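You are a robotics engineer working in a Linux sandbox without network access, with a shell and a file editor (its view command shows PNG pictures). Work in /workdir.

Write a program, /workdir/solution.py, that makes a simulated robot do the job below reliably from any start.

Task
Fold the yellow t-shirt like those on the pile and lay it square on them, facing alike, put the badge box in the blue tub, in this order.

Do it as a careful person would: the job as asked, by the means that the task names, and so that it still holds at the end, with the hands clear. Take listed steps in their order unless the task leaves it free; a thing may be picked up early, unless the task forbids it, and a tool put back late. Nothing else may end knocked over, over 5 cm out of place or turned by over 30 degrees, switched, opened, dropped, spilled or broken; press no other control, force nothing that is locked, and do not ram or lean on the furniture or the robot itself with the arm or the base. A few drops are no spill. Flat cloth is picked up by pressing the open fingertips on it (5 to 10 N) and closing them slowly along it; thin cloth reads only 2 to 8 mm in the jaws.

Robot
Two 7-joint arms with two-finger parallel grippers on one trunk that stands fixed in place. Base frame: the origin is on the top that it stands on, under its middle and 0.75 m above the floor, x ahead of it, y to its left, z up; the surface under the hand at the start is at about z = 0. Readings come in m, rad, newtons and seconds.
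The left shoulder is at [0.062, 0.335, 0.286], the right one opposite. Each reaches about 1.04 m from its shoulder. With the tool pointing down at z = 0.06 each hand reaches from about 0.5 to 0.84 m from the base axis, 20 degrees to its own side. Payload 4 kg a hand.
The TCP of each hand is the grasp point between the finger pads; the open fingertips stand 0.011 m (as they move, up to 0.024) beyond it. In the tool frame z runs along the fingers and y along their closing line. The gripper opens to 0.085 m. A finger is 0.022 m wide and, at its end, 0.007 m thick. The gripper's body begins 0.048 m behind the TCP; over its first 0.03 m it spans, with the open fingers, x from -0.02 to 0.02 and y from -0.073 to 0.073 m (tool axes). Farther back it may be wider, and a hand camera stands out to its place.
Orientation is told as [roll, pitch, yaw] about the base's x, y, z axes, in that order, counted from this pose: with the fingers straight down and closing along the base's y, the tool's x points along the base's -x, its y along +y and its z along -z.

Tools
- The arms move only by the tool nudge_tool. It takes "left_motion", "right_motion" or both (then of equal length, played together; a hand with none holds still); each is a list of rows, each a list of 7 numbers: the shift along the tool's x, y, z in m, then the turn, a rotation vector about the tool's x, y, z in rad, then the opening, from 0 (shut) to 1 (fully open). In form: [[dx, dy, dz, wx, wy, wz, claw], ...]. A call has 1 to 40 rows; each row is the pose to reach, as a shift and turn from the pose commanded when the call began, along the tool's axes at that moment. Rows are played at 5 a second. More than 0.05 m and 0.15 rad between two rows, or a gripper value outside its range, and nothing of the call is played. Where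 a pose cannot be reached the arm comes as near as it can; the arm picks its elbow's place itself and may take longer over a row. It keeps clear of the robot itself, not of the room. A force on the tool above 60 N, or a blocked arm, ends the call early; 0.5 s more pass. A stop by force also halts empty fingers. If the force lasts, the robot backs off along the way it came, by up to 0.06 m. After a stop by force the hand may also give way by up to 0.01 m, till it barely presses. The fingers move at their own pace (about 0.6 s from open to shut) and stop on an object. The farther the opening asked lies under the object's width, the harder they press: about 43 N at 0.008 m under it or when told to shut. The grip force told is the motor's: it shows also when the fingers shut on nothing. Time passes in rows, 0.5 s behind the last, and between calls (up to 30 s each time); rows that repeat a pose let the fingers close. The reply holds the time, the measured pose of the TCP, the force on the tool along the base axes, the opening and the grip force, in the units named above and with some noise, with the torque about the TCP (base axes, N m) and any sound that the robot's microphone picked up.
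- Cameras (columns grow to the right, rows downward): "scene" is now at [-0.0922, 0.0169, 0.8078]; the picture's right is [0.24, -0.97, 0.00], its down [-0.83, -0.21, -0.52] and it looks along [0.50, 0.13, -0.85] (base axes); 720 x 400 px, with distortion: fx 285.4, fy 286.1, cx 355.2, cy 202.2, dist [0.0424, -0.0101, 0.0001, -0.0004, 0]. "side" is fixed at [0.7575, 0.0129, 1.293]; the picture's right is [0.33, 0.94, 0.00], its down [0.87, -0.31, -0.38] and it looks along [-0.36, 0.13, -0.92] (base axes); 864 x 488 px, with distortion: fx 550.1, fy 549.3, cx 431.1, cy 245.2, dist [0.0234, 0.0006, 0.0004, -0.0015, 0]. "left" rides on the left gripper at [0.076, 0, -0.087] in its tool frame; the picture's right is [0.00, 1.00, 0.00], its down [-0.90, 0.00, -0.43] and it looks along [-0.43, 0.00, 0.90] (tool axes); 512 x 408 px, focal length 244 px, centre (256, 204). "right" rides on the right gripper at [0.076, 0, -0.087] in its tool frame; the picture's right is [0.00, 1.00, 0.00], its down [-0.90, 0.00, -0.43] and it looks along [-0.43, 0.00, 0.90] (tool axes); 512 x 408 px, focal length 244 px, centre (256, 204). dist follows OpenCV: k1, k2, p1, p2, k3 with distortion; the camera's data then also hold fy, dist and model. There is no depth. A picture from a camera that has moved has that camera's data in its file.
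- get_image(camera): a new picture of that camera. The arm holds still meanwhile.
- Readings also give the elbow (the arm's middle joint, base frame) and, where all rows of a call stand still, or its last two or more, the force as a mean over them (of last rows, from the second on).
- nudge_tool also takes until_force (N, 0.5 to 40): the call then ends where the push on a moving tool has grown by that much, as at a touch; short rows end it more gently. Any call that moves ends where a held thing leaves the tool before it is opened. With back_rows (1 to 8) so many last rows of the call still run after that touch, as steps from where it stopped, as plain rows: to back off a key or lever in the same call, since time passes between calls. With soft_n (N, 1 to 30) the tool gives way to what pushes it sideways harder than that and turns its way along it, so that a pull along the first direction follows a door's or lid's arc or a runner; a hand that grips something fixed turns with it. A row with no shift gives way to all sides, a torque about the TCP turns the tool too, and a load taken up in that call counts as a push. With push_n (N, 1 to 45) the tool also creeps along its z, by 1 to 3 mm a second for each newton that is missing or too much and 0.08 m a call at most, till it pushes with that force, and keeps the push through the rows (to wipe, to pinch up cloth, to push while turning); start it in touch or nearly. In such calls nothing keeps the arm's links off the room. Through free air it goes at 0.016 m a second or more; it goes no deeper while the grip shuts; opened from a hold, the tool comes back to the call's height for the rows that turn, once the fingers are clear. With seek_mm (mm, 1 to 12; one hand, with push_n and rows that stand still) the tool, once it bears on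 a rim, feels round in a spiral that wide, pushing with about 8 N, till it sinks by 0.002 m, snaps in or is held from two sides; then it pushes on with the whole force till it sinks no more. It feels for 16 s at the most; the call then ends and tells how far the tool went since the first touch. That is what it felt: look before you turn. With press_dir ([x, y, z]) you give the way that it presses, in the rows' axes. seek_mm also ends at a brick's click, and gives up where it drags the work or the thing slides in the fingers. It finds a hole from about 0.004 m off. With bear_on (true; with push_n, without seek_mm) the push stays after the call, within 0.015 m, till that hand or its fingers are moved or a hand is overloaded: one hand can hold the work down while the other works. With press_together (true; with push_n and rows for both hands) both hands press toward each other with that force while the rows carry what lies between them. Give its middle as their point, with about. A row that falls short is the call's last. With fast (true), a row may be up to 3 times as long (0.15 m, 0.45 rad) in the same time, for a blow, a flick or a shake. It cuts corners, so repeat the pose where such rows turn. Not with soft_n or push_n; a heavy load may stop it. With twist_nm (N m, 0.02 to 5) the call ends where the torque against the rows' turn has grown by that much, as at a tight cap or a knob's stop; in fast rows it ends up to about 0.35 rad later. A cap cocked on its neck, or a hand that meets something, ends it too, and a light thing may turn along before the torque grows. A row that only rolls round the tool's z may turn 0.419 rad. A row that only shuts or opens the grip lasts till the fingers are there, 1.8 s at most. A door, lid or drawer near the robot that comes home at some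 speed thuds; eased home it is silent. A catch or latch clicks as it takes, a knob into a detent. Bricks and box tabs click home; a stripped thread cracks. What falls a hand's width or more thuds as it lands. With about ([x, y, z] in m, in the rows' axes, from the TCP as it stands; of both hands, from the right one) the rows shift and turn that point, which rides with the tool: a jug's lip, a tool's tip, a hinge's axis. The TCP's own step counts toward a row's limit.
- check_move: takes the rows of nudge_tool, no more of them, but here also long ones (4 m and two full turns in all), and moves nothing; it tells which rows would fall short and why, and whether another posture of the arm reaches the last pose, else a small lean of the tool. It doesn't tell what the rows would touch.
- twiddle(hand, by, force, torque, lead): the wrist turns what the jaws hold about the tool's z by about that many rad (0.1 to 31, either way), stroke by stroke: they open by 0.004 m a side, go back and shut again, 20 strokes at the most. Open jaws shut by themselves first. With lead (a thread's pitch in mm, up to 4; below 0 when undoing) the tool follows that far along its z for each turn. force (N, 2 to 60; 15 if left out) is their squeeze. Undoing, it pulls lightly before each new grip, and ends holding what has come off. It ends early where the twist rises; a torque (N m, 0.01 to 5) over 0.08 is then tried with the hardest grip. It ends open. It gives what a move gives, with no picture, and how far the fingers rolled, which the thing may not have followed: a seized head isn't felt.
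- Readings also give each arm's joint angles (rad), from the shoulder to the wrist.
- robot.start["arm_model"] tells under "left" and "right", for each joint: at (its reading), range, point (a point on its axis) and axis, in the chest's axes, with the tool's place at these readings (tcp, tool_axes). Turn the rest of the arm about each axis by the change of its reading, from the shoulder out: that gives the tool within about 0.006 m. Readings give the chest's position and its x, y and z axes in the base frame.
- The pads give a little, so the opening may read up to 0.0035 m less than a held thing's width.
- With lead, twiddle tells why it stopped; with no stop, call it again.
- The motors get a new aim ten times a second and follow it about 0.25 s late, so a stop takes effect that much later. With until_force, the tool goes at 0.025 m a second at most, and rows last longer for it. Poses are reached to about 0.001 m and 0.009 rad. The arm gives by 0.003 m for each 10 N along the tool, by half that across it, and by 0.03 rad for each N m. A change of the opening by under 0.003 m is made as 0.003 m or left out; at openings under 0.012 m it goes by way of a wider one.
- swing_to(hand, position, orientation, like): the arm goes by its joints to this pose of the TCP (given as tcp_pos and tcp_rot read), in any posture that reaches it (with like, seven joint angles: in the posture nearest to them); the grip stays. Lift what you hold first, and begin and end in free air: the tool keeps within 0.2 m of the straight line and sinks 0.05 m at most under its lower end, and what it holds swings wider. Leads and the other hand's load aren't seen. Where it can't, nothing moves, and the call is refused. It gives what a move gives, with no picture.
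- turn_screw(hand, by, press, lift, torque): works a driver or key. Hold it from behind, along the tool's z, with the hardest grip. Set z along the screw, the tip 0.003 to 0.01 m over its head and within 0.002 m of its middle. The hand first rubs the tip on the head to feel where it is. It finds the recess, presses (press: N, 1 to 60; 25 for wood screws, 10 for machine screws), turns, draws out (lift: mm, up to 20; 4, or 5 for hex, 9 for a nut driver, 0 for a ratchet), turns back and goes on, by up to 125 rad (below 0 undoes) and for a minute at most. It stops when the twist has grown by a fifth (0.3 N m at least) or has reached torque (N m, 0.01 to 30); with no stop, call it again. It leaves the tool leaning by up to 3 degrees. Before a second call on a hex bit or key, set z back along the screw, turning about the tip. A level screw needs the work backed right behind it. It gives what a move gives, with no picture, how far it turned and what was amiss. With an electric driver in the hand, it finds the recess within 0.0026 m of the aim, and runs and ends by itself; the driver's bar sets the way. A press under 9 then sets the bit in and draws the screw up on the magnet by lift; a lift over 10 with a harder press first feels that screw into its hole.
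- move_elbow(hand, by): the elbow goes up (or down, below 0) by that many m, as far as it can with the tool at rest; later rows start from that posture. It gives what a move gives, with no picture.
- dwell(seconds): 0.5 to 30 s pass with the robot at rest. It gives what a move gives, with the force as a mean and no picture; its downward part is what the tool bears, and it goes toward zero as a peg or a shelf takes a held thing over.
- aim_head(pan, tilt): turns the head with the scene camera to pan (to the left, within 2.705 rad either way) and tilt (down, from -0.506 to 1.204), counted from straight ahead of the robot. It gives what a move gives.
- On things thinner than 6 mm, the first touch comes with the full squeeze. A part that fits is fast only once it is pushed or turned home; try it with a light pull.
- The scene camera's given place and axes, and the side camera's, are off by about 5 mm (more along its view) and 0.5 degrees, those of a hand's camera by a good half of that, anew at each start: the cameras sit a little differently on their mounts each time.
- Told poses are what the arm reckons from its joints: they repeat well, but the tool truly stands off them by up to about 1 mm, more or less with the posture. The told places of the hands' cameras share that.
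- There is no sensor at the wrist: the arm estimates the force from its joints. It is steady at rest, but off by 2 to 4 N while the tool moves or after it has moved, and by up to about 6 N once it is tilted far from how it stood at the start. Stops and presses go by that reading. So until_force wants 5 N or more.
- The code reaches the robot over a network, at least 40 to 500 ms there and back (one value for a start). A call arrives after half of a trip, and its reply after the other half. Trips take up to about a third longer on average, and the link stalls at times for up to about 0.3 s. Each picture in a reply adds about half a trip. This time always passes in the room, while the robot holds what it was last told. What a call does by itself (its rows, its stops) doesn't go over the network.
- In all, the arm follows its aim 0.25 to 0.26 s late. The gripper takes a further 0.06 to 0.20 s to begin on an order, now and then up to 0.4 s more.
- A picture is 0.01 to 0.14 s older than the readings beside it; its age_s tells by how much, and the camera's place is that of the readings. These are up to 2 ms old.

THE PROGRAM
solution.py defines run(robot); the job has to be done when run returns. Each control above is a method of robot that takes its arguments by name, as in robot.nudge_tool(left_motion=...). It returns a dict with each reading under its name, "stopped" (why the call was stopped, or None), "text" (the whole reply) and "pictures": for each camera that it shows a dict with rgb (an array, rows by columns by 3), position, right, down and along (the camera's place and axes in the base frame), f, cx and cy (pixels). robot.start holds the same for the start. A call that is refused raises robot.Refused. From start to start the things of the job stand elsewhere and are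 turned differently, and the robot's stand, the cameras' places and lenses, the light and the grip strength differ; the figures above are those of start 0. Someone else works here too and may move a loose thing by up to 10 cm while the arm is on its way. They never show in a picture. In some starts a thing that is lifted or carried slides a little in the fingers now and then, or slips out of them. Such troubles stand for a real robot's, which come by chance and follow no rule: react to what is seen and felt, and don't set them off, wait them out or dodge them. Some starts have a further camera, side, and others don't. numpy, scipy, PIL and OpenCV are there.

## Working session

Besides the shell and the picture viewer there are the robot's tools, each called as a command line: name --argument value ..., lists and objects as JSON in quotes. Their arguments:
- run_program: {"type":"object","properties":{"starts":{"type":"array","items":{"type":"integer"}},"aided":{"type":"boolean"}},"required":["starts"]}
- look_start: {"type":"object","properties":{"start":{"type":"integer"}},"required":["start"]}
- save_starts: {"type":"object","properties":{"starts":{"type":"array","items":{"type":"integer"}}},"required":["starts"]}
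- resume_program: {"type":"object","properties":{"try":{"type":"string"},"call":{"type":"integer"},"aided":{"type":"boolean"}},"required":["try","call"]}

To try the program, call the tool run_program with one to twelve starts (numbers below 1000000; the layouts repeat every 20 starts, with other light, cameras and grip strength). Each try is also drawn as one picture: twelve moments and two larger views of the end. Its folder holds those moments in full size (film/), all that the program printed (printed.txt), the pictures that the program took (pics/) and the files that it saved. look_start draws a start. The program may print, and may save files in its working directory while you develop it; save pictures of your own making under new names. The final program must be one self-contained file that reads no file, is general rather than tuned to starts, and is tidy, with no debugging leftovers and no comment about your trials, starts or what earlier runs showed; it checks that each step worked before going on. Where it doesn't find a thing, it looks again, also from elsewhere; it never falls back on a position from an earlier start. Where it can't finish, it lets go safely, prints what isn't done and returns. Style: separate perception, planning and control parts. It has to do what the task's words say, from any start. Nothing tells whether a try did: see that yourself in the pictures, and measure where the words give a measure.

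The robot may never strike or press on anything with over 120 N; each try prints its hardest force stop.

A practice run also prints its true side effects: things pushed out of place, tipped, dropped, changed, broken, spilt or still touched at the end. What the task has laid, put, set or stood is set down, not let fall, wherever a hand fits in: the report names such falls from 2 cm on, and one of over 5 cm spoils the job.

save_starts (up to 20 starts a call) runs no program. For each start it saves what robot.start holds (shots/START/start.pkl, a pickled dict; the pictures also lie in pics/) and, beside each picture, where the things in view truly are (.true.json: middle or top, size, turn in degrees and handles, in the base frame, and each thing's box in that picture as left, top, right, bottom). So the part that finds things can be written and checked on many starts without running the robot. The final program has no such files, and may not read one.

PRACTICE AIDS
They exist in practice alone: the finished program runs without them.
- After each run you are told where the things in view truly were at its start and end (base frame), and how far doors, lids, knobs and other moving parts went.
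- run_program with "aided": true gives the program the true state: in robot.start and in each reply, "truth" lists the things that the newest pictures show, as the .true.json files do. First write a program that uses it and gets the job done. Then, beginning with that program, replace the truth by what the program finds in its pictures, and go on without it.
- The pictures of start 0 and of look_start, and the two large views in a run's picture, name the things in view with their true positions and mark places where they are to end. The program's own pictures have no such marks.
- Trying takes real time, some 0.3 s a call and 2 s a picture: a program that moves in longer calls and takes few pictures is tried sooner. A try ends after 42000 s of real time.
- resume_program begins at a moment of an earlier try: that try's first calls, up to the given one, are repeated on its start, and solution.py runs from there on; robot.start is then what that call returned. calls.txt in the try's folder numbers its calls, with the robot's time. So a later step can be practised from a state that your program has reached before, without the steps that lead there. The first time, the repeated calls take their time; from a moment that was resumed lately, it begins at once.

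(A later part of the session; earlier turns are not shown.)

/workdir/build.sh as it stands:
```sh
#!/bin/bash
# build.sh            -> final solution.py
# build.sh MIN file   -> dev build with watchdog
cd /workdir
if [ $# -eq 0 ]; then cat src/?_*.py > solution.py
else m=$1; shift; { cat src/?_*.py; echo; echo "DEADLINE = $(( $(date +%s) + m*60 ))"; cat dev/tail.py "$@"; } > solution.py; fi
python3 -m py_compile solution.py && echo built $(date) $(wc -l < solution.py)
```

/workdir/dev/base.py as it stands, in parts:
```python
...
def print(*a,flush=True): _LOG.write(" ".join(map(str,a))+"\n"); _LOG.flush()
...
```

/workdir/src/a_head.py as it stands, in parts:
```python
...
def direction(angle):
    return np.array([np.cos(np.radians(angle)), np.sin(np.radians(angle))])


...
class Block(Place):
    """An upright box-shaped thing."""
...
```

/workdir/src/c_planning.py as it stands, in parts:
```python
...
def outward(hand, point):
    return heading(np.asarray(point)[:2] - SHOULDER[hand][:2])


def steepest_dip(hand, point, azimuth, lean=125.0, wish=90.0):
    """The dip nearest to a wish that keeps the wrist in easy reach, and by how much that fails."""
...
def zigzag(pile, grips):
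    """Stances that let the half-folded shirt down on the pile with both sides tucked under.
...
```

```bash
cd /workdir; cat src/c_planning.py src/d_control.py
```

```text
# ================================================================ planning
# A waypoint holds the place of the shut fingertips, the azimuth that the fingers point to, their
# dip below level, their roll, and the gap between the jaws. With no roll the jaws close along a
# level line and the camera is on top or on the far side. Yaw is where the camera's side points
# when the tool is set upright; the jaws close across it.

PINCH_GAP = 0.045
DEEP_PINCH_GAP = 0.07           # gathers a ridge tall enough to take the layer underneath along
EDGE_GRIP = 0.018               # how far inside the cloth's edge a finger's middle is set
ELBOWS_OUT = 40.0               # how far the tools lean apart when one hand is behind the other
HANGING_SKEW = 0.008            # how far the halved shirt's far side hangs toward the collar
LOOP_ROOM, LOOP_TURN = 0.02, 4.0    # the first flap is laid so far out, most where its fold stands in a loop
TRAILING = 35.0                 # how far they lean over while they tuck a flap under


def tool_axes(azimuth, dip, roll):
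    a, d = np.radians([azimuth, dip])
    z = np.array([np.cos(d) * np.cos(a), np.cos(d) * np.sin(a), -np.sin(d)])
    x = np.array([np.sin(d) * np.cos(a), np.sin(d) * np.sin(a), np.cos(d)])
    return np.stack([x, np.cross(z, x), z], 1) @ Rotation.from_rotvec([0, 0, np.radians(roll)]).as_matrix()


def tip_shortfall(gap):
    """How far the fingertips stand back from their shut place at this gap."""
    return float(np.interp(gap, [0.013, 0.029, 0.042, 0.059, 0.072, 0.085], [0, 0.0004, 0.002, 0.005, 0.0083, 0.013]))


def outward(hand, point):
    return heading(np.asarray(point)[:2] - SHOULDER[hand][:2])


def steepest_dip(hand, point, azimuth, lean=125.0, wish=90.0):
    """The dip nearest to a wish that keeps the wrist in easy reach, and by how much that fails."""
    dips = np.arange(90 - lean, 90.1 + min(lean, 35), 0.5)
    d = np.radians(dips)
    fingers = np.c_[np.outer(np.cos(d), direction(azimuth)), -np.sin(d)]
    wrists = np.asarray(point) - WRIST_TO_TIP * fingers - SHOULDER[hand]
    reach = np.linalg.norm(wrists, axis=1)
    level = np.linalg.norm(wrists[:, :2], axis=1)
    at_wrist = np.arccos(np.clip((reach ** 2 + FOREARM ** 2 - UPPER_ARM ** 2) / (2 * reach * FOREARM), -1, 1))
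    slope = np.arctan2(wrists[:, 2], level) - at_wrist
    forearms = np.c_[wrists[:, :2] * (np.cos(slope) / level)[:, None], np.sin(slope)]
    bend = np.degrees(np.arccos(np.clip((forearms * fingers).sum(1), -1, 1)))
    excess = (np.maximum(np.maximum(reach - WRIST_REACH[1], WRIST_REACH[0] - reach), 0)
              + 0.0035 * np.maximum(bend - WRIST_BEND, 0))
    best = np.argmin(excess * 1e5 + abs(dips - wish))
    return float(dips[best]), float(excess[best])


def upright(hand, point, yaw=None, gap=0.0, aside=0.0):
    """The waypoint at a point with the tool as upright as the arm allows.

    With `aside`, up to 1, the tool leans toward the arm's own side, to leave room for the other arm.
    """
    azimuth = outward(hand, point)
    azimuth += aside * (-90 * SIDE[hand] - azimuth) / 2
    roll = 0.0 if yaw is None else np.clip(azimuth - yaw, -WRIST_ROLL, WRIST_ROLL)
    return np.array([*point, azimuth, steepest_dip(hand, point, azimuth, wish=90 - aside * ELBOWS_OUT)[0], roll, gap])


def shifted(waypoint, by=(0, 0, 0), gap=None):
    return np.r_[waypoint[:3] + by, waypoint[3:6], waypoint[6] if gap is None else gap]


def leaning(waypoint, azimuth, lean, share):
    """The waypoint with its fingers turned some share of the way to a lean toward an azimuth."""
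    if not share:
        return waypoint
    level = (1 - share) * tool_axes(*waypoint[3:6])[:2, 2] + share * np.sin(np.radians(lean)) * direction(azimuth)
    return np.r_[waypoint[:3], heading(level), np.degrees(np.arccos(norm(level))),
                 waypoint[5] + heading(level) - waypoint[3], waypoint[6]]


def easy_yaw(hand, point, yaw, turn=0.0):
    """Of a yaw and its opposite, the one that needs less roll halfway through a coming turn."""
    easiest = outward(hand, point) - turn / 2
    return easiest + wrap(yaw - easiest, 180)


def viewpoint(hand, point, height, yaw=None):
    """The waypoint at a height from which a hand's camera has a point of the table in full sight."""
    def miss(spot):
        waypoint = upright(hand, at_height(spot, height), yaw)
        axes = tool_axes(*waypoint[3:6])
        camera, sight = waypoint[:3] + axes @ CAMERA, axes @ SIGHT
        cramped = max(0.29 - norm(spot - SHOULDER[hand][:2]), 0)
        return norm(point - (camera - sight * camera[2] / sight[2])[:2]) + 10 * cramped

    best = np.asarray(point, float)
    for step in (0.08, 0.08, 0.04, 0.02, 0.01):
        best = min(best + grid((-step, -step), (1.5 * step, 1.5 * step), step).reshape(-1, 2), key=miss)
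    return upright(hand, at_height(best, height), yaw, OPEN)


def touching(hand, point, yaw, gap):
    """The waypoint with both open fingertips just on a level point, as near to a yaw as reach allows."""
    for turn in sorted(range(-90, 91, 10), key=abs):
        azimuth = easy_yaw(hand, point, yaw + turn)
        dip, excess = steepest_dip(hand, point, azimuth, lean=25.0)
        if excess < 0.008:
            fingers = tool_axes(azimuth, dip, 0)[:, 2]
            edge = (0, 0, FINGER_WIDTH / 2 * abs(np.cos(np.radians(dip))))
            return np.array([*(point + tip_shortfall(gap) * fingers + edge), azimuth, dip, azimuth - yaw - turn, gap])
    raise Trouble('a spot on the table is out of reach')


def resample(keys, rows, calm):
    """One key a row along straight legs. `calm` rows are averaged, so hanging cloth does not swing."""
    times = np.r_[0, np.cumsum(rows)]
    count = max(1, int(np.ceil(times[-1] - 1e-6)))
    track = np.array([np.interp(np.linspace(0, times[-1], count + 1)[1:], times, column) for column in keys.T]).T
    padded = np.vstack([keys[:1]] * (calm - 1) + [track] + [keys[-1:]] * (calm - 1))
    return np.array([padded[i:i + calm].mean(0) for i in range(count + calm - 1)])


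class Hold:
    """Two hands that keep a line of cloth taut.

    A stance is the line's middle and its heading from the right hand to the left one. A fifth number,
    up to 1, makes the fingers point to the left of that line. `twist` is each tool's yaw from the heading.
    """

    def __init__(self, waypoints):
        left, right = waypoints['left'], waypoints['right']
        self.stance = np.r_[(left[:3] + right[:3]) / 2, wrap(heading(left - right) - 90) + 90]
        self.span = norm((left - right)[:2])
        self.twist = {hand: waypoints[hand][3] - waypoints[hand][5] - self.stance[3] for hand in HANDS}

    def waypoints(self, stance):
        *middle, line, trail = np.r_[stance, 0][:5]
        half = np.r_[direction(line), 0] * self.span / 2
        aside = direction(line)[0] ** 2 * min(middle[2] / 0.3, 1)
        return {hand: leaning(upright(hand, middle + SIDE[hand] * half, line + self.twist[hand], 0.0, aside),
                              line + 90, TRAILING, trail) for hand in HANDS}

    def tracks(self, stances, speed, calm):
        keys = np.array([np.r_[stance, 0][:5] for stance in (self.stance, *stances)])
        steps = np.diff(keys, axis=0)
        travel = np.linalg.norm(steps[:, :3], axis=1) + abs(np.radians(steps[:, 3])) * max(self.span / 2, 0.25)
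        rows = [self.waypoints(stance) for stance in resample(keys, travel / (speed * ROW_TIME) + 1e-6, calm)]
        return {hand: np.array([row[hand] for row in rows]) for hand in HANDS}


def hanging_pose(hand, z):
    """Where one hand holds the shirt up, in sight of the head and in reach of the other hand."""
    point, azimuth = (0.60, 0.08 * SIDE[hand], z), -45.0 * SIDE[hand]
    return np.array([*point, azimuth, steepest_dip(hand, point, azimuth)[0], 0.0, 0.0])


def reaching_in(hand, point, back, gap):
    """The level pose, camera down and some way back from a point, in which a hand takes hanging cloth."""
    azimuth = -65.0 * SIDE[hand]
    return np.array([*(point - back * np.r_[direction(azimuth), 0]), azimuth, 0.0, -180.0 * SIDE[hand], gap])


def wheel(start, end, riser):
    """Legs that turn the line between two grips over, without slack or strain; `riser` goes up."""
    sinker = OTHER[riser]
    lines = [pose[riser][:3] - pose[sinker][:3] for pose in (start, end)]
    angles = [np.arctan2(line[1] * SIDE[riser], -line[2]) for line in lines]
    legs = []
    for share in np.linspace(0, 1, 5)[1:]:
        leg = {hand: start[hand] + share * (end[hand] - start[hand]) for hand in HANDS}
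        middle = (leg[riser][:3] + leg[sinker][:3]) / 2
        angle = np.interp(share, (0, 1), angles)
        half = np.interp(share, (0, 1), [norm(line[1:]) / 2 for line in lines])
        for hand, sign in ((riser, 1), (sinker, -1)):
            leg[hand][1:3] = middle[1:] + sign * half * np.array([np.sin(angle) * SIDE[riser], -np.cos(angle)])
            leg[hand][4] = min(leg[hand][4], steepest_dip(hand, leg[hand][:3], leg[hand][3])[0])
        legs.append(leg)
    return legs


def shoulder_spots(cloth, place):
    """Where to pinch the shoulders: as far apart as their edges lie flat and free."""
    spots = []
    for side in (1, -1):
        edge = top_edge(side * np.arange(0.1, 0.23, 0.005))
        flat = edge[np.cumprod(abs(cloth.distance(place.world(edge))) < 0.01) > 0]
        u = side * max(abs(flat[:, 0]).max(initial=0) - 0.035, 0.11)
        spots.append(cloth.edge(place.world(top_edge(u)), -place.axes[1], 0.02)
                     + (EDGE_GRIP + PINCH_GAP / 2) * place.axes[1])
    return spots


def seam_spots(cloth, place, v):
    """Where to pinch the side seams at some v."""
    return [cloth.edge(place.world((side * HALF_WIDTH, v)), side * place.axes[0], 0.09) - side * EDGE_GRIP * place.axes[0]
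            for side in (1, -1)]


def fold_line_pinches(spots, goal):
    """For each hand its spot and yaw, to gather a ridge along the line between two spots.

    `goal` is the heading that the hold is going to have.
    """
    right, left = sorted(spots, key=lambda spot: spot[1])
    line = heading(left - right)
    return {hand: (spot, easy_yaw(hand, spot, line, goal - line)) for hand, spot in (('left', left), ('right', right))}


def zigzag(pile, grips):
    """Stances that let the half-folded shirt down on the pile with both sides tucked under.

    `grips` are the two pinches in the shirt's own coordinates. The long side hangs lowest: its sleeve
    lands first and is laid out to the pile's edge, then the hands come back over it.
    """
    target = collar_place(pile)
    u, v = np.mean(grips, 0) - (DEEP_PINCH_GAP / 2, 0)      # of the cloth at the fingertips
    edge = pile.size[1] / 2
    landing, hanging = HALF_SPAN - 2 * edge - LOOP_ROOM, u + HALF_SPAN
    path = [(landing, hanging + 0.05, 0), (landing, hanging + 0.02, 0), (-edge - 0.01, u + edge - 0.022 + LOOP_ROOM, 0),
            (0.0, u, 1), (u - 0.01, 0.03, 1), (u, 0.022, 1)]
    return [np.r_[target.world((across, v + HANGING_SKEW * (1 - back))), pile.top + height,
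                  wrap(pile.angle - 90) + 90 + LOOP_TURN * (1 - back), back] for across, height, back in path]

# ================================================================ control

class Rig:
    """Both arms and the head, driven through waypoints."""

    def __init__(self, robot):
        self.robot = robot
        self.state = robot.start
        self.now = {}
        for hand in HANDS:
            self.now[hand] = np.array([0, 0, 0, 0, 90, 180, min(self.gap(hand), OPEN)], float)
            self._adopt_measured(hand)

    def _order(self, control, **arguments):
        try:
            self.state = control(**arguments)
        except self.robot.Refused as refusal:
            raise Trouble(f'the robot refused a move ({refusal})') from refusal

    def gap(self, hand):
        return float(self.state[hand + '_width'])

    def holds_cloth(self, hand):
        return self.now[hand][6] == 0 and self.gap(hand) > 0.0003

    def force(self, hand):
        return np.array(self.state[hand + '_force'], float)

    def tip(self, hand):
        return self.now[hand][:3].copy()

    def _measured(self, hand):
        axes = Rotation.from_euler('xyz', self.state[hand + '_tcp_rot']).as_matrix() @ FINGERS_DOWN
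        return np.array(self.state[hand + '_tcp_pos']) + TIP * axes[:, 2], axes

    def _adopt_measured(self, hand):
        tip, axes = self._measured(hand)
        guess = self.now[hand][3:6].copy()

        def misfit(angles):
            return np.r_[Rotation.from_matrix(axes.T @ tool_axes(*angles)).as_rotvec(), 5e-4 * (angles - guess)]

        self.now[hand] = np.r_[tip, least_squares(misfit, guess).x, self.now[hand][6]]

    def swing(self, hand, waypoint):
        """Go to a waypoint by the joints, into the posture with the elbow up."""
        axes = tool_axes(*waypoint[3:6])
        self._order(self.robot.swing_to, hand=hand, position=(waypoint[:3] - TIP * axes[:, 2]).tolist(),
                    orientation=Rotation.from_matrix(axes @ FINGERS_DOWN).as_euler('xyz').tolist(),
                    like=[-float(np.radians(waypoint[3])) * SIDE[hand], 0.3, 0.0, 1.5, 0.0, 1.3, 0.0])
        self.now[hand] = np.r_[waypoint[:6], self.now[hand][6]]
        self._adopt_measured(hand)

    def unwind(self, hand, waypoint):
        """Swing to a waypoint, or to one near it if the robot finds no way there."""
        for shift in ((0, 0, 0), (0, 0, -0.06), (-0.06, 0, -0.03), (-0.03, -0.08, -0.03)):
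            try:
                return self.swing(hand, upright(hand, waypoint[:3] + shift))
            except Trouble as trouble:
                print(f'Trying again: {trouble}.')
        raise Trouble(f'the {hand} arm cannot be unwound')

    def settle(self, goals):
        """Go to waypoints with empty hands, and straighten an arm that has wound itself up."""
        self.hop(goals)
        for hand, waypoint in goals.items():
            joints = self.state[hand + '_joint angles']
            if joints[1] < -0.1 or max(abs(joints[2]), abs(joints[4])) > 1.3:
                self.unwind(hand, waypoint)
                self.hop({hand: waypoint})

    def _rows(self, hand, track):
        """Rows for nudge_tool, and whether they are too long for plain rows."""
        track = np.vstack([self.now[hand], track])
        axes = np.array([tool_axes(*waypoint[3:6]) for waypoint in track])
        tcps = track[:, :3] - TIP * axes[:, :, 2]
        turns = Rotation.from_matrix(axes[0].T @ axes)
        too_long = (np.linalg.norm(np.diff(tcps, axis=0), axis=1).max() > 0.049
                    or (turns[:-1].inv() * turns[1:]).magnitude().max() > 0.145)
        rows = np.c_[(tcps - tcps[0]) @ axes[0], turns.as_rotvec(), np.clip(track[:, 6] / OPEN, 0, 1)]
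        return rows[1:].tolist(), bool(too_long)

    def _split_sharp_turns(self, tracks):
        """The tracks with rows put in wherever one row would turn a tool too far."""
        full = {hand: np.vstack([self.now[hand], track]) for hand, track in tracks.items()}
        turns = [Rotation.from_matrix([tool_axes(*waypoint[3:6]) for waypoint in track]) for track in full.values()]
        parts = np.ceil(np.max([(r[:-1].inv() * r[1:]).magnitude() for r in turns], 0) / 0.36 + 1e-9)
        return {hand: resample(track, parts, 1) for hand, track in full.items()}

    def play(self, tracks, **options):
        """Play one waypoint a row; tell whether the hands arrived. Options go to nudge_tool."""
        tracks = self._split_sharp_turns(tracks)
        for first in range(0, len(next(iter(tracks.values()))), 40):
            arguments = dict(options)
            for hand, track in tracks.items():
                arguments[hand + '_motion'], too_long = self._rows(hand, track[first:first + 40])
                if too_long:
                    arguments['fast'] = True
            self._order(self.robot.nudge_tool, **arguments)
            arrived = not self.state['stopped']
            for hand, track in tracks.items():
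                self.now[hand] = track[first:first + 40][-1].copy()
                tip, axes = self._measured(hand)
                askew = Rotation.from_matrix(axes.T @ tool_axes(*self.now[hand][3:6])).magnitude()
                arrived = arrived and norm(tip - self.tip(hand)) < 0.015 and askew < 0.08
            for hand in tracks:
                astray = norm(self._measured(hand)[0] - self.tip(hand)) > 0.003 and norm(self.force(hand)) < 4
                if options or astray or not arrived:
                    self._adopt_measured(hand)
            if not arrived:
                return False
        return True

    def try_move(self, *legs, speed=0.4, calm=1, **options):
        """Play legs in turn. A leg maps hands to waypoints and may set its 'speed' and least 'rows'."""
        hands = [hand for hand in HANDS if any(hand in leg for leg in legs)]
        keys, rows = [np.array([self.now[hand] for hand in hands])], []
        for leg in legs:
            keys.append(np.array([leg.get(hand, last) for hand, last in zip(hands, keys[-1])]))
            step = keys[-1] - keys[-2]
            turn = abs(np.c_[step[:, 3:6], step[:, 3] - step[:, 5]]).max()
            travel = np.linalg.norm(step[:, :3], axis=1).max() / (leg.get('speed', speed) * ROW_TIME)
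            rows.append(np.ceil(max(leg.get('rows', 1), travel, turn / 16) - 1e-6))
        track = resample(np.reshape(keys, (len(keys), -1)), rows, calm)
        return self.play({hand: track[:, 7 * i:7 * i + 7] for i, hand in enumerate(hands)}, **options)

    def move(self, *legs, **options):
        if not self.try_move(*legs, **options):
            raise Trouble('an arm did not get to its place')

    def hop(self, goals, *legs, clearance=0.11):
        """Go to waypoints by way of a safe height, then play further legs."""
        def raised(waypoints):
            return {hand: shifted(waypoints[hand], (0, 0, max(clearance - waypoints[hand][2], 0))) for hand in goals}

        route = [leg for leg, end in ((raised(self.now), self.now), (raised(goals), goals))
                 if any(end[hand][2] < clearance - 0.005 for hand in goals)]
        self.move(*route, goals, *legs)

    def carry(self, hold, *stances, speed=0.3, calm=6):
        """Take a two-handed hold through stances, easing in from the tools' present poses."""
        tracks = hold.tracks(stances, speed, calm)
        for hand, track in tracks.items():
            fade = np.linspace(1, 0, min(len(track), 8) + 1)[1:, None]
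            track[:len(fade), :6] += fade * (self.now[hand] - hold.waypoints(hold.stance)[hand])[:6]
        hold.stance = np.array(stances[-1], float)
        for _ in range(3):
            if self.play(tracks):
                return
            if not all(self.holds_cloth(hand) and norm(self.force(hand)) < 15 for hand in HANDS):
                break
            reached = sum(np.linalg.norm(tracks[hand][:, :3] - self.tip(hand), axis=1) for hand in HANDS).argmin()
            tracks = {hand: track[min(reached + 1, len(track) - 1):] for hand, track in tracks.items()}
        raise Trouble('the hands did not get to their place with the shirt')

    def tauten(self, hold, span):
        """Lift a hold that is too narrow, and widen it to a span or till the cloth between the hands pulls."""
        if span - hold.span < 0.008:
            return
        self.carry(hold, hold.stance + (0, 0, 0.04, 0), calm=1)
        step = np.r_[direction(hold.stance[3]), 0] * (span - hold.span) / 2
        arrived = self.try_move({hand: shifted(self.now[hand], SIDE[hand] * step) for hand in HANDS},
                                speed=0.02, until_force=5)
        hold.span = norm(self.tip('left') - self.tip('right')) - (0 if arrived else 0.005)

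    def withdraw(self):
        """Take the open hands up and aside."""
        self.hop({hand: upright(hand, (0.42, 0.35 * SIDE[hand], 0.35), gap=OPEN) for hand in HANDS})

    def _limbs(self, camera):
        """Capsules round the parts of the arms that may stand in a camera's way."""
        limbs = []
        for hand in HANDS:
            if hand != camera:
                tip, axes = self._measured(hand)
                elbow, wrist = np.array(self.state[hand + '_elbow']), tip - WRIST_TO_TIP * axes[:, 2]
                palm = tip - 0.11 * axes[:, 2]
                limbs += [(at_height(SHOULDER[hand], 0), SHOULDER[hand], 0.06), (SHOULDER[hand], elbow, 0.075),
                          (elbow, wrist, 0.07), (wrist, palm, 0.06), (palm, palm + 0.08 * axes[:, 0], 0.06),
                          (palm, tip - 0.02 * axes[:, 2], 0.04 + self.gap(hand) / 2)]
        return limbs

    def look(self, camera):
        picture = self.robot.get_image(camera=camera)['pictures'][camera]
        return View(picture, self._limbs(camera), self.gap(camera) if camera in HANDS else None)

    def aim_head(self, point):
        offset = np.asarray(point, float) - HEAD
        self._order(self.robot.aim_head, pan=float(np.arctan2(offset[1], offset[0])),
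                    tilt=float(np.arctan2(-offset[2], norm(offset[:2]))))
```

```bash
cd /workdir; cat src/e_desk.py; cat dev/tail.py; cat dev/b1.py; ls dev sim old runs
```

```text
# ================================================================ the job: the rigid things

LEFT_ZONE = np.array([[0.1, 0.3], [0.76, 0.94]])    # where the pile, the box and the tub are sought
RIGHT_ZONE = np.array([[0.2, -0.45], [0.6, 0.05]])  # where the basket's middle is sought
BASKET_ASIDE = -0.375           # y of the basket's middle while the shirt is spread out
PILE_NEAR = 0.325               # y of the pile's middle where both hands reach over it
FREE_UP_TO = 0.40               # y up to which the table is needed for the shirt
OTHER_LOOKS = (((0.0, 0.0), 0.0), ((0.03, -0.06), 0.08), ((-0.06, 0.05), 0.08), ((0.0, -0.12), 0.14))


class Desk:
    """Finds the rigid things, makes room among them, puts them back and moves the box."""

    def __init__(self, rig):
        self.rig = rig
        self.pile = self.basket = self.box = self.tray = self.tub = None
        self.homes = {}
        self.ink = None                 # the print on the pile's topmost shirt
        self.shirt_end = TABLE[0, 1]    # y up to which yellow cloth is not the pile's

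    # ---------------------------------------------------------------- finding

    def search(self, hand, name, point, height, finder, yaw=0.0):
        for shift, rise in OTHER_LOOKS:
            self.rig.hop({hand: viewpoint(hand, np.add(point, shift), height + rise, yaw)})
            found = finder(self.rig.look(hand))
            if found is not None:
                return found
        raise Trouble(f'the {name} is not to be seen')

    def find_pile(self, near, top):
        zone = (np.maximum(near - (0.3, 0.25), (0.0, self.shirt_end)), np.minimum(near + (0.3, 0.25), TABLE[1] + 0.02))
        self.pile = self.search('left', 'pile', near, 0.4, lambda view: find_pile(view, zone, top), 90.0)
        return self.pile

    def find_basket(self):
        middle = RIGHT_ZONE.mean(0)
        self.basket = self.search('right', 'basket', self.basket.origin if self.basket else middle, 0.42,
                                  lambda view: find_rim(view, BASKET, middle, 0.25, np.arange(-40, 41, 2)))
        return self.basket

    def find_small_thing(self, name, last, colour, size, foot):
        """Find the box or the tub from close by; if it is not known yet, from afar first."""
        def finder(view):
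            return find_block(view, colour, size, foot, LEFT_ZONE)

        last = last or self.search('left', name, LEFT_ZONE.mean(0) + (0.17, 0), 0.36, finder)
        return self.search('left', name, last.origin, 0.2, finder)

    def find_box(self):
        self.box = self.find_small_thing('badge box', self.box, is_red, BOX, FLOOR_THICKNESS)
        return self.box

    def find_tub(self):
        self.tub = self.find_small_thing('blue tub', self.tub, is_blue, TUB, 0.0)
        return self.tub

    def find_tray(self):
        near = (self.tray or self.box).origin
        self.tray = self.search('left', 'tray', near, 0.22,
                                lambda view: find_rim(view, TRAY, near, 0.11, np.arange(-90, 90, 4)))
        return self.tray

    def survey(self):
        """Find everything, and feel how high the pile is."""
        self.rig.unwind('right', viewpoint('right', RIGHT_ZONE.mean(0), 0.42))
        self.rig.unwind('left', viewpoint('left', LEFT_ZONE.mean(0) + (0.17, 0), 0.36))
        self.rig.aim_head((0.55, 0.085, 0.07))
        self.find_tub()
        self.find_box()
        self.find_tray()
        pile = self.find_pile(LEFT_ZONE.mean(0) + (-0.04, 0.1), 0.04)
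        above = upright('left', at_height(pile.origin, pile.top + 0.04), 0.0)
        self.rig.hop({'left': above})
        self.rig.try_move({'left': shifted(above, (0, 0, -0.07))}, speed=0.025, until_force=6)
        self.homes['pile'] = self.find_pile(pile.origin, self.rig.tip('left')[2]).origin.copy()
        self.ink = read_print(self.rig.look('left'), self.pile)

    # ---------------------------------------------------------------- sliding

    def push(self, hand, x, start, end, z, yaw):
        """Push along y with both open fingertips."""
        down, there = (upright(hand, (x, y, z - tip_shortfall(OPEN)), yaw, OPEN) for y in (start, end))
        back = shifted(there, (0, 0.012 * np.sign(start - end), 0))
        self.rig.hop({hand: shifted(down, (0, 0, 0.08))}, clearance=0.18)
        self.rig.try_move({hand: down}, speed=0.025, until_force=8)
        if self.rig.tip(hand)[2] < down[2] + 0.003:
            self.rig.move({hand: down}, {hand: there, 'speed': 0.1}, {hand: back}, {hand: shifted(back, (0, 0, 0.18))})

    def slide_basket(self, y):
        """Push the basket's left wall from outside or inside till its middle is at y."""
        for _ in range(4):
            basket = self.find_basket()
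            self.homes.setdefault('basket', basket.origin.copy())
            if abs(basket.origin[1] - y) < 0.022:
                return
            side = np.sign(basket.origin[1] - y)
            wall = basket.origin[1] + BASKET[1] / 2
            end = y + BASKET[1] / 2 + side * (FINGER_WIDTH / 2 + 0.002)
            self.push('right', basket.origin[0], wall + side * 0.035, end, 0.016, 90.0)
            basket.origin[1] = y
        raise Trouble('the basket does not slide')

    def slide_board(self, y):
        """Push the board under the pile till its middle is at y."""
        for _ in range(4):
            x, now = self.find_pile(self.pile.origin, self.pile.top).origin
            if abs(now - y) < 0.035:
                return
            side = np.sign(now - y)
            edge = side * (BOARD[1] + FINGER_WIDTH) / 2
            self.push('left', x, now + edge + side * 0.025, y + edge, 0.0015, 90.0 * side)
            self.pile.origin[1] += y - now
        raise Trouble('the board does not slide')

    def send_board_home(self):
        if abs(self.pile.origin[1] - self.homes['pile'][1]) > 0.05:
            self.slide_board(self.homes['pile'][1])

    def slide_tray(self, goal):
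        """Drag the tray to a point by the box that stands in it."""
        for _ in range(4):
            tray = self.find_tray()
            self.homes.setdefault('tray', tray.origin.copy())
            if norm(tray.origin - goal) < 0.015:
                return
            self.grip_box()
            if not tray.covers(self.box.origin, -0.02):
                self.set_box_down(tray)
            grip = self.rig.now['left']
            play = 0.011 * unit(goal - tray.origin)
            ends = [upright('left', at_height(point, grip[2]), grip[3] - grip[5], grip[6]) for point in (goal + play, goal)]
            self.rig.move(*({'left': end} for end in ends), speed=0.06)
            self.let_box_go()
            tray.origin, self.box.origin = goal, goal
        raise Trouble('the tray does not slide')

    def make_room(self):
        corners = np.vstack([self.tray.corners(), self.box.corners()])
        board_end = Block(*self.pile.origin, self.pile.angle, BOARD).corners()[:, 0].max()
        if corners[:, 0].min() < board_end + 0.01 or corners[:, 1].min() < FREE_UP_TO:
            extent = np.ptp(self.tray.corners(), axis=0) / 2
            self.slide_tray(np.array([max(self.tray.origin[0], board_end + 0.025 + extent[0]),
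                                      self.tub.corners()[:, 1].min() - 0.012 - extent[1]]))
        self.slide_basket(BASKET_ASIDE)

    def put_back(self):
        self.rig.withdraw()
        self.slide_board(self.homes['pile'][1])
        self.slide_basket(self.homes['basket'][1])
        if 'tray' in self.homes:
            self.slide_tray(self.homes['tray'])

    def let_go(self):
        """Stand the box on whatever is under it, if it is in the hand, and lift the hands."""
        if self.holds_box():
            self.rig.try_move({'left': shifted(self.rig.now['left'], (0, 0, -0.07))}, speed=0.02, until_force=6)
            self.let_box_go()
        self.rig.withdraw()

    # ---------------------------------------------------------------- the box

    def holds_box(self):
        gap = self.rig.gap('left')
        return abs(gap - BOX[1]) < 0.007 and self.rig.state['left_grip_force'] > 5

    def grip_box(self):
        for _ in range(5):
            box = self.find_box()
            yaw = easy_yaw('left', box.origin, box.angle)
            above, down = (upright('left', at_height(box.origin, z), yaw, OPEN) for z in (box.top + 0.02, 0.014))
            self.rig.hop({'left': above})
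            again = find_block(self.rig.look('left'), is_red, BOX, FLOOR_THICKNESS, LEFT_ZONE)
            if again is None or norm(again.origin - box.origin) > 0.01:
                continue
            if self.rig.try_move({'left': down}, speed=0.025, until_force=8):
                self.rig.move({'left': shifted(down, gap=BOX[1] - 0.004), 'rows': 4}, {'rows': 2})
                if self.holds_box():
                    return
            self.let_box_go()
        raise Trouble('the badge box cannot be gripped')

    def set_box_down(self, vessel):
        """Carry the box low over the rims and lower it into the tray or the tub till it stands."""
        grip = self.rig.now['left'].copy()
        over = upright('left', at_height(vessel.origin, grip[2] + TUB[2] + 0.008),
                       easy_yaw('left', vessel.origin, vessel.angle), grip[6])
        self.rig.move({'left': shifted(grip, (0, 0, over[2] - grip[2]))}, {'left': over}, speed=0.12)
        if not self.holds_box():
            raise Trouble('the badge box slipped out')
        self.rig.try_move({'left': shifted(over, (0, 0, grip[2] - over[2] - 0.008))}, speed=0.02, until_force=6)
        if self.rig.tip('left')[2] > grip[2] + 0.02:
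            self.rig.hop({'left': shifted(grip, (0, 0, 0.01))}, {'left': grip, 'speed': 0.03}, clearance=over[2])
            raise Trouble('the badge box did not go in')
        self.box.origin = vessel.origin.copy()

    def let_box_go(self):
        loose = shifted(self.rig.now['left'], gap=max(self.rig.gap('left'), BOX[1] + 0.014))
        self.rig.move({'left': loose}, {'rows': 2}, {'left': shifted(loose, (0, 0, 0.09)), 'speed': 0.15})

    def put_box_in_tub(self):
        for _ in range(4):
            tub = self.find_tub()
            if tub.covers(self.find_box().origin, -0.015):
                return
            self.grip_box()
            try:
                self.set_box_down(tub)
            except Trouble as trouble:
                print(f'Trying again: {trouble}.')
            self.let_box_go()
        raise Trouble('the badge box does not stay in the tub')




# ======================================================================== DEV ONLY
import json as _json, os as _os, time as _time, traceback as _tb, pickle as _pickle
np.set_printoptions(precision=3, suppress=True, linewidth=200)
_LOG = open('log.txt', 'w'); _J = open('calls.jsonl', 'w')
try: LANE = int(_os.getcwd().rsplit('start', 1)[1].split('_')[0])
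except Exception: LANE = 0
_print = print
def log(*a):
    _LOG.write(' '.join(map(str, a)) + '\n'); _LOG.flush()
def print(*a):
    log('PRINT', *a); _print(*a)
class Stop(BaseException): pass
class Proxy:
    def __init__(s, robot):
        s.r = robot; s.start = robot.start; s.Refused = robot.Refused; s.n = 0; s.t = robot.start.get('t', 0); s.side = 'side' in robot.start.get('pictures', {}) or _os.path.exists('pics/000_side.png')
        s.truth = {}; s.deadline = DEADLINE; s.note('start', {}, {k: v for k, v in robot.start.items() if k != 'arm_model'})
    def note(s, name, kw, r):
        _J.write(_json.dumps({'n': s.n, 'name': name, 'kw': kw, 'r': {k: v for k, v in r.items() if k != 'pictures'}}, default=lambda o: np.asarray(o).tolist()) + '\n'); _J.flush()
        for t in r.get('truth') or []: s.truth[t['name']] = t
    def __getattr__(s, name):
        def call(**kw):
            if _time.time() > s.deadline: raise Stop()
            t = _time.time()
            try: r = getattr(s.r, name)(**kw)
            except s.Refused as e:
                log(f'   REFUSED {name} {e}'); _J.write(_json.dumps({'n': s.n, 'name': name, 'kw': kw, 'refused': str(e)}, default=lambda o: np.asarray(o).tolist()) + '\n'); raise
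            s.n += 1; s.note(name, kw, r); hands = [h for h in HANDS if h + '_motion' in kw or kw.get('hand') == h]
            opt = {k: v for k, v in kw.items() if k in ('fast', 'push_n', 'until_force', 'camera')}
            rows = len(kw[hands[0] + '_motion']) if name == 'nudge_tool' else ''
            dt = r.get('t', s.t) - s.t; s.t = r.get('t', s.t)
            log(f"   [{s.n}] {name} {rows} {opt or ''} t={s.t} dt={dt:.1f} real={_time.time() - t:.0f} {_time.strftime('%H:%M')}", ('STOP ' + r['stopped'][:150]) if r.get('stopped') else '')
            for h in hands:
                log(f"        {h[0]} {np.array(r[h + '_tcp_pos'])} F{np.array(r[h + '_force'])} w={r[h + '_width']} g={r[h + '_grip_force']} q{np.round(r[h + '_joint angles'], 1)}")
            extra = [l for l in r.get('text', '').split('\n') if l and not l.startswith(('t:', 'left_', 'right_', 'chest', 'head pan', 'left joints', 'right joints', 'stopped')) and name != 'get_image']
            if extra: log('        TEXT', ' | '.join(extra)[:400])
            return r
        return call
    def snap(s, *cams):
        for c in cams:
            if c != 'side' or s.side: s.get_image(camera=c)
def brief(x):
    if isinstance(x, Block): return f'B({x.origin} {x.angle:.0f} {x.size})'
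    if isinstance(x, Place): return f'P({x.origin} {x.angle:.0f})'
    if isinstance(x, (tuple, list)): return '(' + ','.join(map(brief, x)) + ')'
    if isinstance(x, float): return f'{x:.3f}'
    return str(x) if isinstance(x, (str, int, np.ndarray, type(None), np.bool_)) else ''
PX = None
def trace(owner, name, after=()):
    fn = getattr(owner, name) if owner else globals()[name]
    def w(*a, **k):
        if owner in (Folder, Desk): log(f'> [{PX.n}] {name}')
        try: r = fn(*a, **k)
        except Trouble as e:
            log(f'< [{PX.n}] t={PX.t} {name} TROUBLE {e}'); raise
        log(f'< [{PX.n}] t={PX.t} {name} {brief(r)}')
        PX.snap(*after)
        return r
    setattr(owner, name, w) if owner else globals().__setitem__(name, w)
def _wrapfind(name, attr):
    fn = getattr(Cloth, name)
    def f(self, *a):
        pl = fn(self, *a); m = getattr(self, attr, 9)
        im = np.dstack([self.mask * 200, self.ink * 255, ~self.seen * 100]).astype(np.uint8)
        if pl: cv2.polylines(im, [np.rint(((pl.world(np.vstack([top_edge(np.linspace(-.374, .374, 60)), [(.235, .25), (.235, .365), (-.235, .365), (-.235, .25)]])) - TABLE[0]) / CELL)[:, ::-1]).astype(np.int32)], True, (0, 255, 255))
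        im = im[::-1, ::-1].copy(); cv2.putText(im, f'{LANE}:{PX.n} {name[5:]} {m:.4f}', (4, 350), 0, .8, (0, 255, 0), 2); cv2.imwrite(f'm{PX.n:03d}_{name[5:]}.png', im)
        log(f'  {name} {m:.4f} {brief(pl)} area {self.area:.3f}')
        return pl
    setattr(Cloth, name, f)
_wrapfind('find_neck', 'neck_misfit'); _wrapfind('find_print', 'print_misfit')
def save_state(folder):
    log(f'STATE {PX.n} ' + repr(_pickle.dumps(({k: (v if not isinstance(v, Block) else ('B', *v.origin, v.angle, tuple(v.size), v.foot)) for k, v in folder.desk.__dict__.items() if k not in ('rig', 'ink')}, folder.rig.now, folder.tried)).hex()))
    np.save('ink.npy', folder.desk.ink)
_run = run
def run(robot):
    global PX
    PX = Proxy(robot); log('LANE', LANE, _time.ctime())
    try: dev_run(PX)
    except Stop: log('STOPPED', _time.ctime())
    except Exception: log(_tb.format_exc())
    log('END', PX.t, _time.ctime())
for _n in ('pick_up', 'pick_up_by_collar', 'hang_up', 'find_tip', 'take_tip', 'hand_over', 'take_corners', 'check_on_pile', 'look_closely'): trace(Folder, _n)
trace(Folder, 'pinch', ('left', 'right'))
for _n in ('lay_doubled', 'spread', 'fold_in_half', 'lay_on_pile'): trace(Folder, _n, ('side',))
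for _n in ('survey', 'find_basket', 'find_pile', 'find_box', 'find_tray', 'find_tub', 'slide_basket', 'slide_board', 'slide_tray', 'put_box_in_tub'): trace(Desk, _n)
for _n in ('is_halved', 'hanging_tip', 'shows_print', 'fold_misfits', 'shoulder_spots', 'seam_spots'): trace(None, _n)
_carry = Rig.carry
def _c(self, hold, *st, **k):
    _carry(self, hold, *st, **k); log('   stance', hold.stance, round(hold.span, 3))
    if st[-1][2] > 0.2: PX.snap('side', *(['scene'] if st[-1][0] < .7 else []))
Rig.carry = _c
_pd = Folder.put_down
def _put_down(self):
    log('PUT DOWN'); PX.snap('scene', 'side'); _pd(self)
Folder.put_down = _put_down
_ns = Folder.next_step
def _nx(self):
    global RIG; RIG = self.rig
    save_state(self); log(f'> [{PX.n}] t={PX.t} next_step'); return _ns(self)
Folder.next_step = _nx
_sq = lies_square
CHECKS = []
def _report(tag, view, cloth, place, pile):
    t = collar_place(pile); m = PRINT_ZONE.mean(0); o = overhangs(cloth, pile); ok = _sq(view, cloth, place, pile)
    log(f'  {tag} [{PX.n}] offset', t.local(place.world(m)) - m, 'angle', round(wrap(place.angle - t.angle), 1), 'min', o.min(1), 'max', o.max(1), 'creased', round(1e4 * creased_area(view, place, pile), 1), ok, PX.truth.get('yellow t-shirt'))
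    return ok
def _closeups(pile):
    for p, h, yaw in (((0, -.08), .2, 90.), ((.12, 0), .2, 0.)):
        RIG.hop({'left': viewpoint('left', pile.origin + p, h, yaw)}); PX.snap('left')
def lies_square(view, cloth, place, pile):
    ok = _report('SQUARE', view, cloth, place, pile); CHECKS.append(ok)
    PX.snap('side', 'scene')
    try:
        _closeups(pile)
        t = collar_place(pile)
        log(f'> [{PX.n}] PAT')
        down = touching('left', at_height(t.world((-0.112, pile.size[0] - 0.04)), pile.top + 0.016), pile.angle + 90, 0.04)
        up = shifted(down, (0, 0, 0.07))
        RIG.hop({'left': up}); RIG.try_move({'left': down}, {'rows': 3}, speed=0.1); PX.snap('left', 'side'); RIG.move({'left': up}, speed=0.15)
        RIG.hop({'left': viewpoint('left', pile.origin, 0.42, 90.0)})
        view = RIG.look('left'); cloth = Cloth([view], None, pile.top + FOLDED_HEIGHT / 2); again = cloth.find_print(INK[0])
        if again: _report('PATTED', view, cloth, again, pile)
        _closeups(pile)
    except Trouble as e: log('LOOK TROUBLE', e)
    raise Stop()
LOOP_ROOM, LOOP_TURN = {0: (.02, 4.), 1: (.028, 7.), 2: (.012, 4.), 3: (.028, 4.), 4: (.02, 4.)}[LANE % 5]
_lop = Folder.lay_on_pile
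def _lay(self, cloth, place):
    global HEM_GRIP
    t = PX.truth.get('yellow t-shirt'); length = self.desk.pile.size[0]
    if t:
        c = place.local(np.array(t['own_corners'][:2])); true = c[1, 1] + (c[0, 1] - c[1, 1]) * (0.148 - c[1, 0]) / (c[0, 0] - c[1, 0])
        pred = 2 * (length + fold_misfits(cloth, place, length)[1]) + CROSS_FOLD_SLACK - SHIRT_LENGTH
        HEM_GRIP = float(np.clip(true + 0.024 - pred, 0.033, 0.055)); log('  HEM true', round(true, 3), 'predicted', round(pred, 3), 'grip', round(HEM_GRIP, 3), 'loop', LOOP_ROOM, LOOP_TURN)
    _lop(self, cloth, place)
Folder.lay_on_pile = _lay
trace(Rig, 'tauten')
INK = []
_cp = Folder.check_on_pile
def _check(self):
    INK[:] = [self.desk.ink]; return _cp(self)
Folder.check_on_pile = _check
_rel = Folder.release
def _release(self, *hands):
    if self.tried[-1:] == ['lay on pile']: PX.snap('left', 'right', 'side')
    _rel(self, *hands)
Folder.release = _release
trace(Cloth, 'find_hem'); trace(None, 'lies_square')
def dev_run(robot): _run(robot)
dev:
an1.py
an2.py
an3.py
an4.py
an5.py
an6.py
an7.py
an8.py
an9.py
b1.py
base.py
c1.py
col.py
d1.py
d2.py
d3.py
e2.py
e3.py
flap.py
geo.py
hm.py
kin.py
m1.py
m_left0.png
m_left1.png
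m_scene0.png
m_scene1.png
m_side0.png
m_side1.png
mk.sh
mock.py
mont.py
ortho.py
p1.py
p2.py
p3.py
per.py
pick.py
q1.py
q2.py
q3.py
q4.py
q5.py
q6.py
q7.py
real.py
t1.py
tail.py
tr.py
v.png
v2.png
v2.py
v3.py

old:
v10
v11
v6
v7
v8
v9

runs:
003_start0
004_start0
004_start1
004_start10
004_start11
004_start2
004_start3
004_start4
004_start5
004_start6
004_start7
004_start8
004_start9
005_start0
005_start1
005_start2
005_start3
006_start0
006_start1
006_start10
006_start11
006_start2
006_start3
006_start4
006_start5
006_start6
006_start7
006_start8
006_start9
007_start0
007_start1
007_start2
008_start0
008_start1
008_start2
008_start4
008_start7
009_start0
010_start1
010_start2
011_start0
011_start1
011_start2
012_start12
012_start13
012_start14
012_start15
012_start16
013_start17
013_start18
013_start19
013_start2
013_start3

sim:
a.txt
a12.txt
a17.txt
b.txt
ck.sh
cl.py
cl2.py
cloth.py
devtest.py
devtest2.py
go.py
heaps
jit.py
kin.py
lab.py
lab2.py
mont.py
o
old_a_head.py
old_c_control.py
render.py
t0.py
tops.py
two.sh
v.png
v1.png
v2.png
world.py
x0.py
x1.py
x2.py
x2b.py
x3.py
x4.py
x5.py
x6.py
y1.py
y2.py
y3.py
z1.py
z2.py
z3.py
z4.py
z5.py
z6.py
z7.py
```

```bash
cd /workdir; nproc; free -g | head -2; cat > /tmp/reach.py <<'E'
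import sys; sys.path.insert(0,'/workdir')
exec(open('/workdir/src/a_head.py').read()+open('/workdir/src/b_perception.py').read()+open('/workdir/src/c_planning.py').read())
np.set_printoptions(precision=3,suppress=True)
for y in (0.35,0.37,0.39,0.41):
    pile=Block(0.377,y,0,(0.361,0.285,0.045))
    grips=np.array([(0.1455,0.09),(0.1455,0.35)])
    st=zigzag(pile,grips)
    out=[]
    for s in st:
        p=np.array(s[:3])-np.r_[direction(s[3]),0]*0.13
        az=outward('right',p)
        out.append((np.round(p,2).tolist(),[round(v,3) for v in steepest_dip('right',p,az)]))
    print(y,out[2:4])
E
python3 /tmp/reach.py; grep -n "stance\|slide_board\|find_pile" runs/013_start18/log.txt | head -40
```

```text
2
               total        used        free      shared  buff/cache   available
Mem:               3           0           3           0           0           3
0.35 [([0.29, 0.49, 0.3], [51.5, 0.0]), ([0.29, 0.35, 0.16], [82.5, 0.0])]
0.37 [([0.29, 0.51, 0.3], [48.5, 0.0]), ([0.29, 0.37, 0.16], [79.5, 0.0])]
0.39 [([0.29, 0.53, 0.3], [45.0, 0.0]), ([0.29, 0.39, 0.16], [76.5, 0.0])]
0.41 [([0.29, 0.55, 0.3], [41.5, 0.0]), ([0.29, 0.41, 0.16], [73.0, 0.0])]
29:> [13] find_pile
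33:< [15] t=28.6 find_pile B([0.384 0.737] 3 [0.368 0.292 0.04 ])
38:> [17] find_pile
42:< [19] t=35.9 find_pile B([0.384 0.738] 3 [0.364 0.288 0.044])
134:   stance [ 0.215  0.155  0.015 90.   ] 0.749
165:   stance [ 0.78   0.043  0.61  90.   ] 0.378
172:   stance [ 0.15   0.043  0.015 90.   ] 0.378
200:   stance [  0.48   -0.22    0.414 180.   ] 0.433
206:   stance [  0.48    0.154   0.01  180.   ] 0.433
234:> [93] slide_board
235:> [93] find_pile
239:< [95] t=185.9 find_pile B([0.384 0.738] 3 [0.364 0.288 0.044])
246:> [98] find_pile
250:< [100] t=201.8 find_pile B([0.382 0.355] 1 [0.366 0.289 0.044])
251:< [100] t=201.8 slide_board None
267:   stance [0.461 0.273 0.581 1.364 0.   ] 0.226
273:   stance [0.454 0.244 0.066 1.364 1.   ] 0.226
315:> [127] slide_board
316:> [127] find_pile
320:< [129] t=259.4 find_pile B([0.383 0.354] 1 [0.365 0.29  0.044])
327:> [132] find_pile
331:< [134] t=276.6 find_pile B([0.381 0.73 ] 1 [0.366 0.286 0.044])
332:< [134] t=276.6 slide_board None
378:   stance [ 0.215  0.155  0.015 90.   ] 0.714
416:   stance [ 0.78   0.047  0.61  90.   ] 0.381
423:   stance [ 0.15   0.047  0.015 90.   ] 0.381
451:   stance [  0.48   -0.22    0.416 180.   ] 0.402
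457:   stance [  0.48    0.156   0.01  180.   ] 0.402
485:> [191] slide_board
486:> [191] find_pile
490:< [193] t=408.1 find_pile B([0.382 0.731] 1 [0.366 0.287 0.044])
497:> [196] find_pile
501:< [198] t=424.2 find_pile B([0.381 0.36 ] 0 [0.364 0.29  0.044])
502:< [198] t=424.2 slide_board None
518:   stance [0.455 0.276 0.581 0.    0.   ] 0.228
524:   stance [0.447 0.247 0.066 0.    1.   ] 0.228
553:> [220] slide_board
554:> [220] find_pile
558:< [222] t=467.4 find_pile B([0.4   0.358] -2 [0.395 0.296 0.066])
565:> [225] find_pile
```

```bash
cd /workdir; mkdir -p old/v12; cp src/* old/v12/; ./build.sh 150 dev/b1.py
```

```text
built Fri Jan 1 17:17:30 UTC 2027 1602
```

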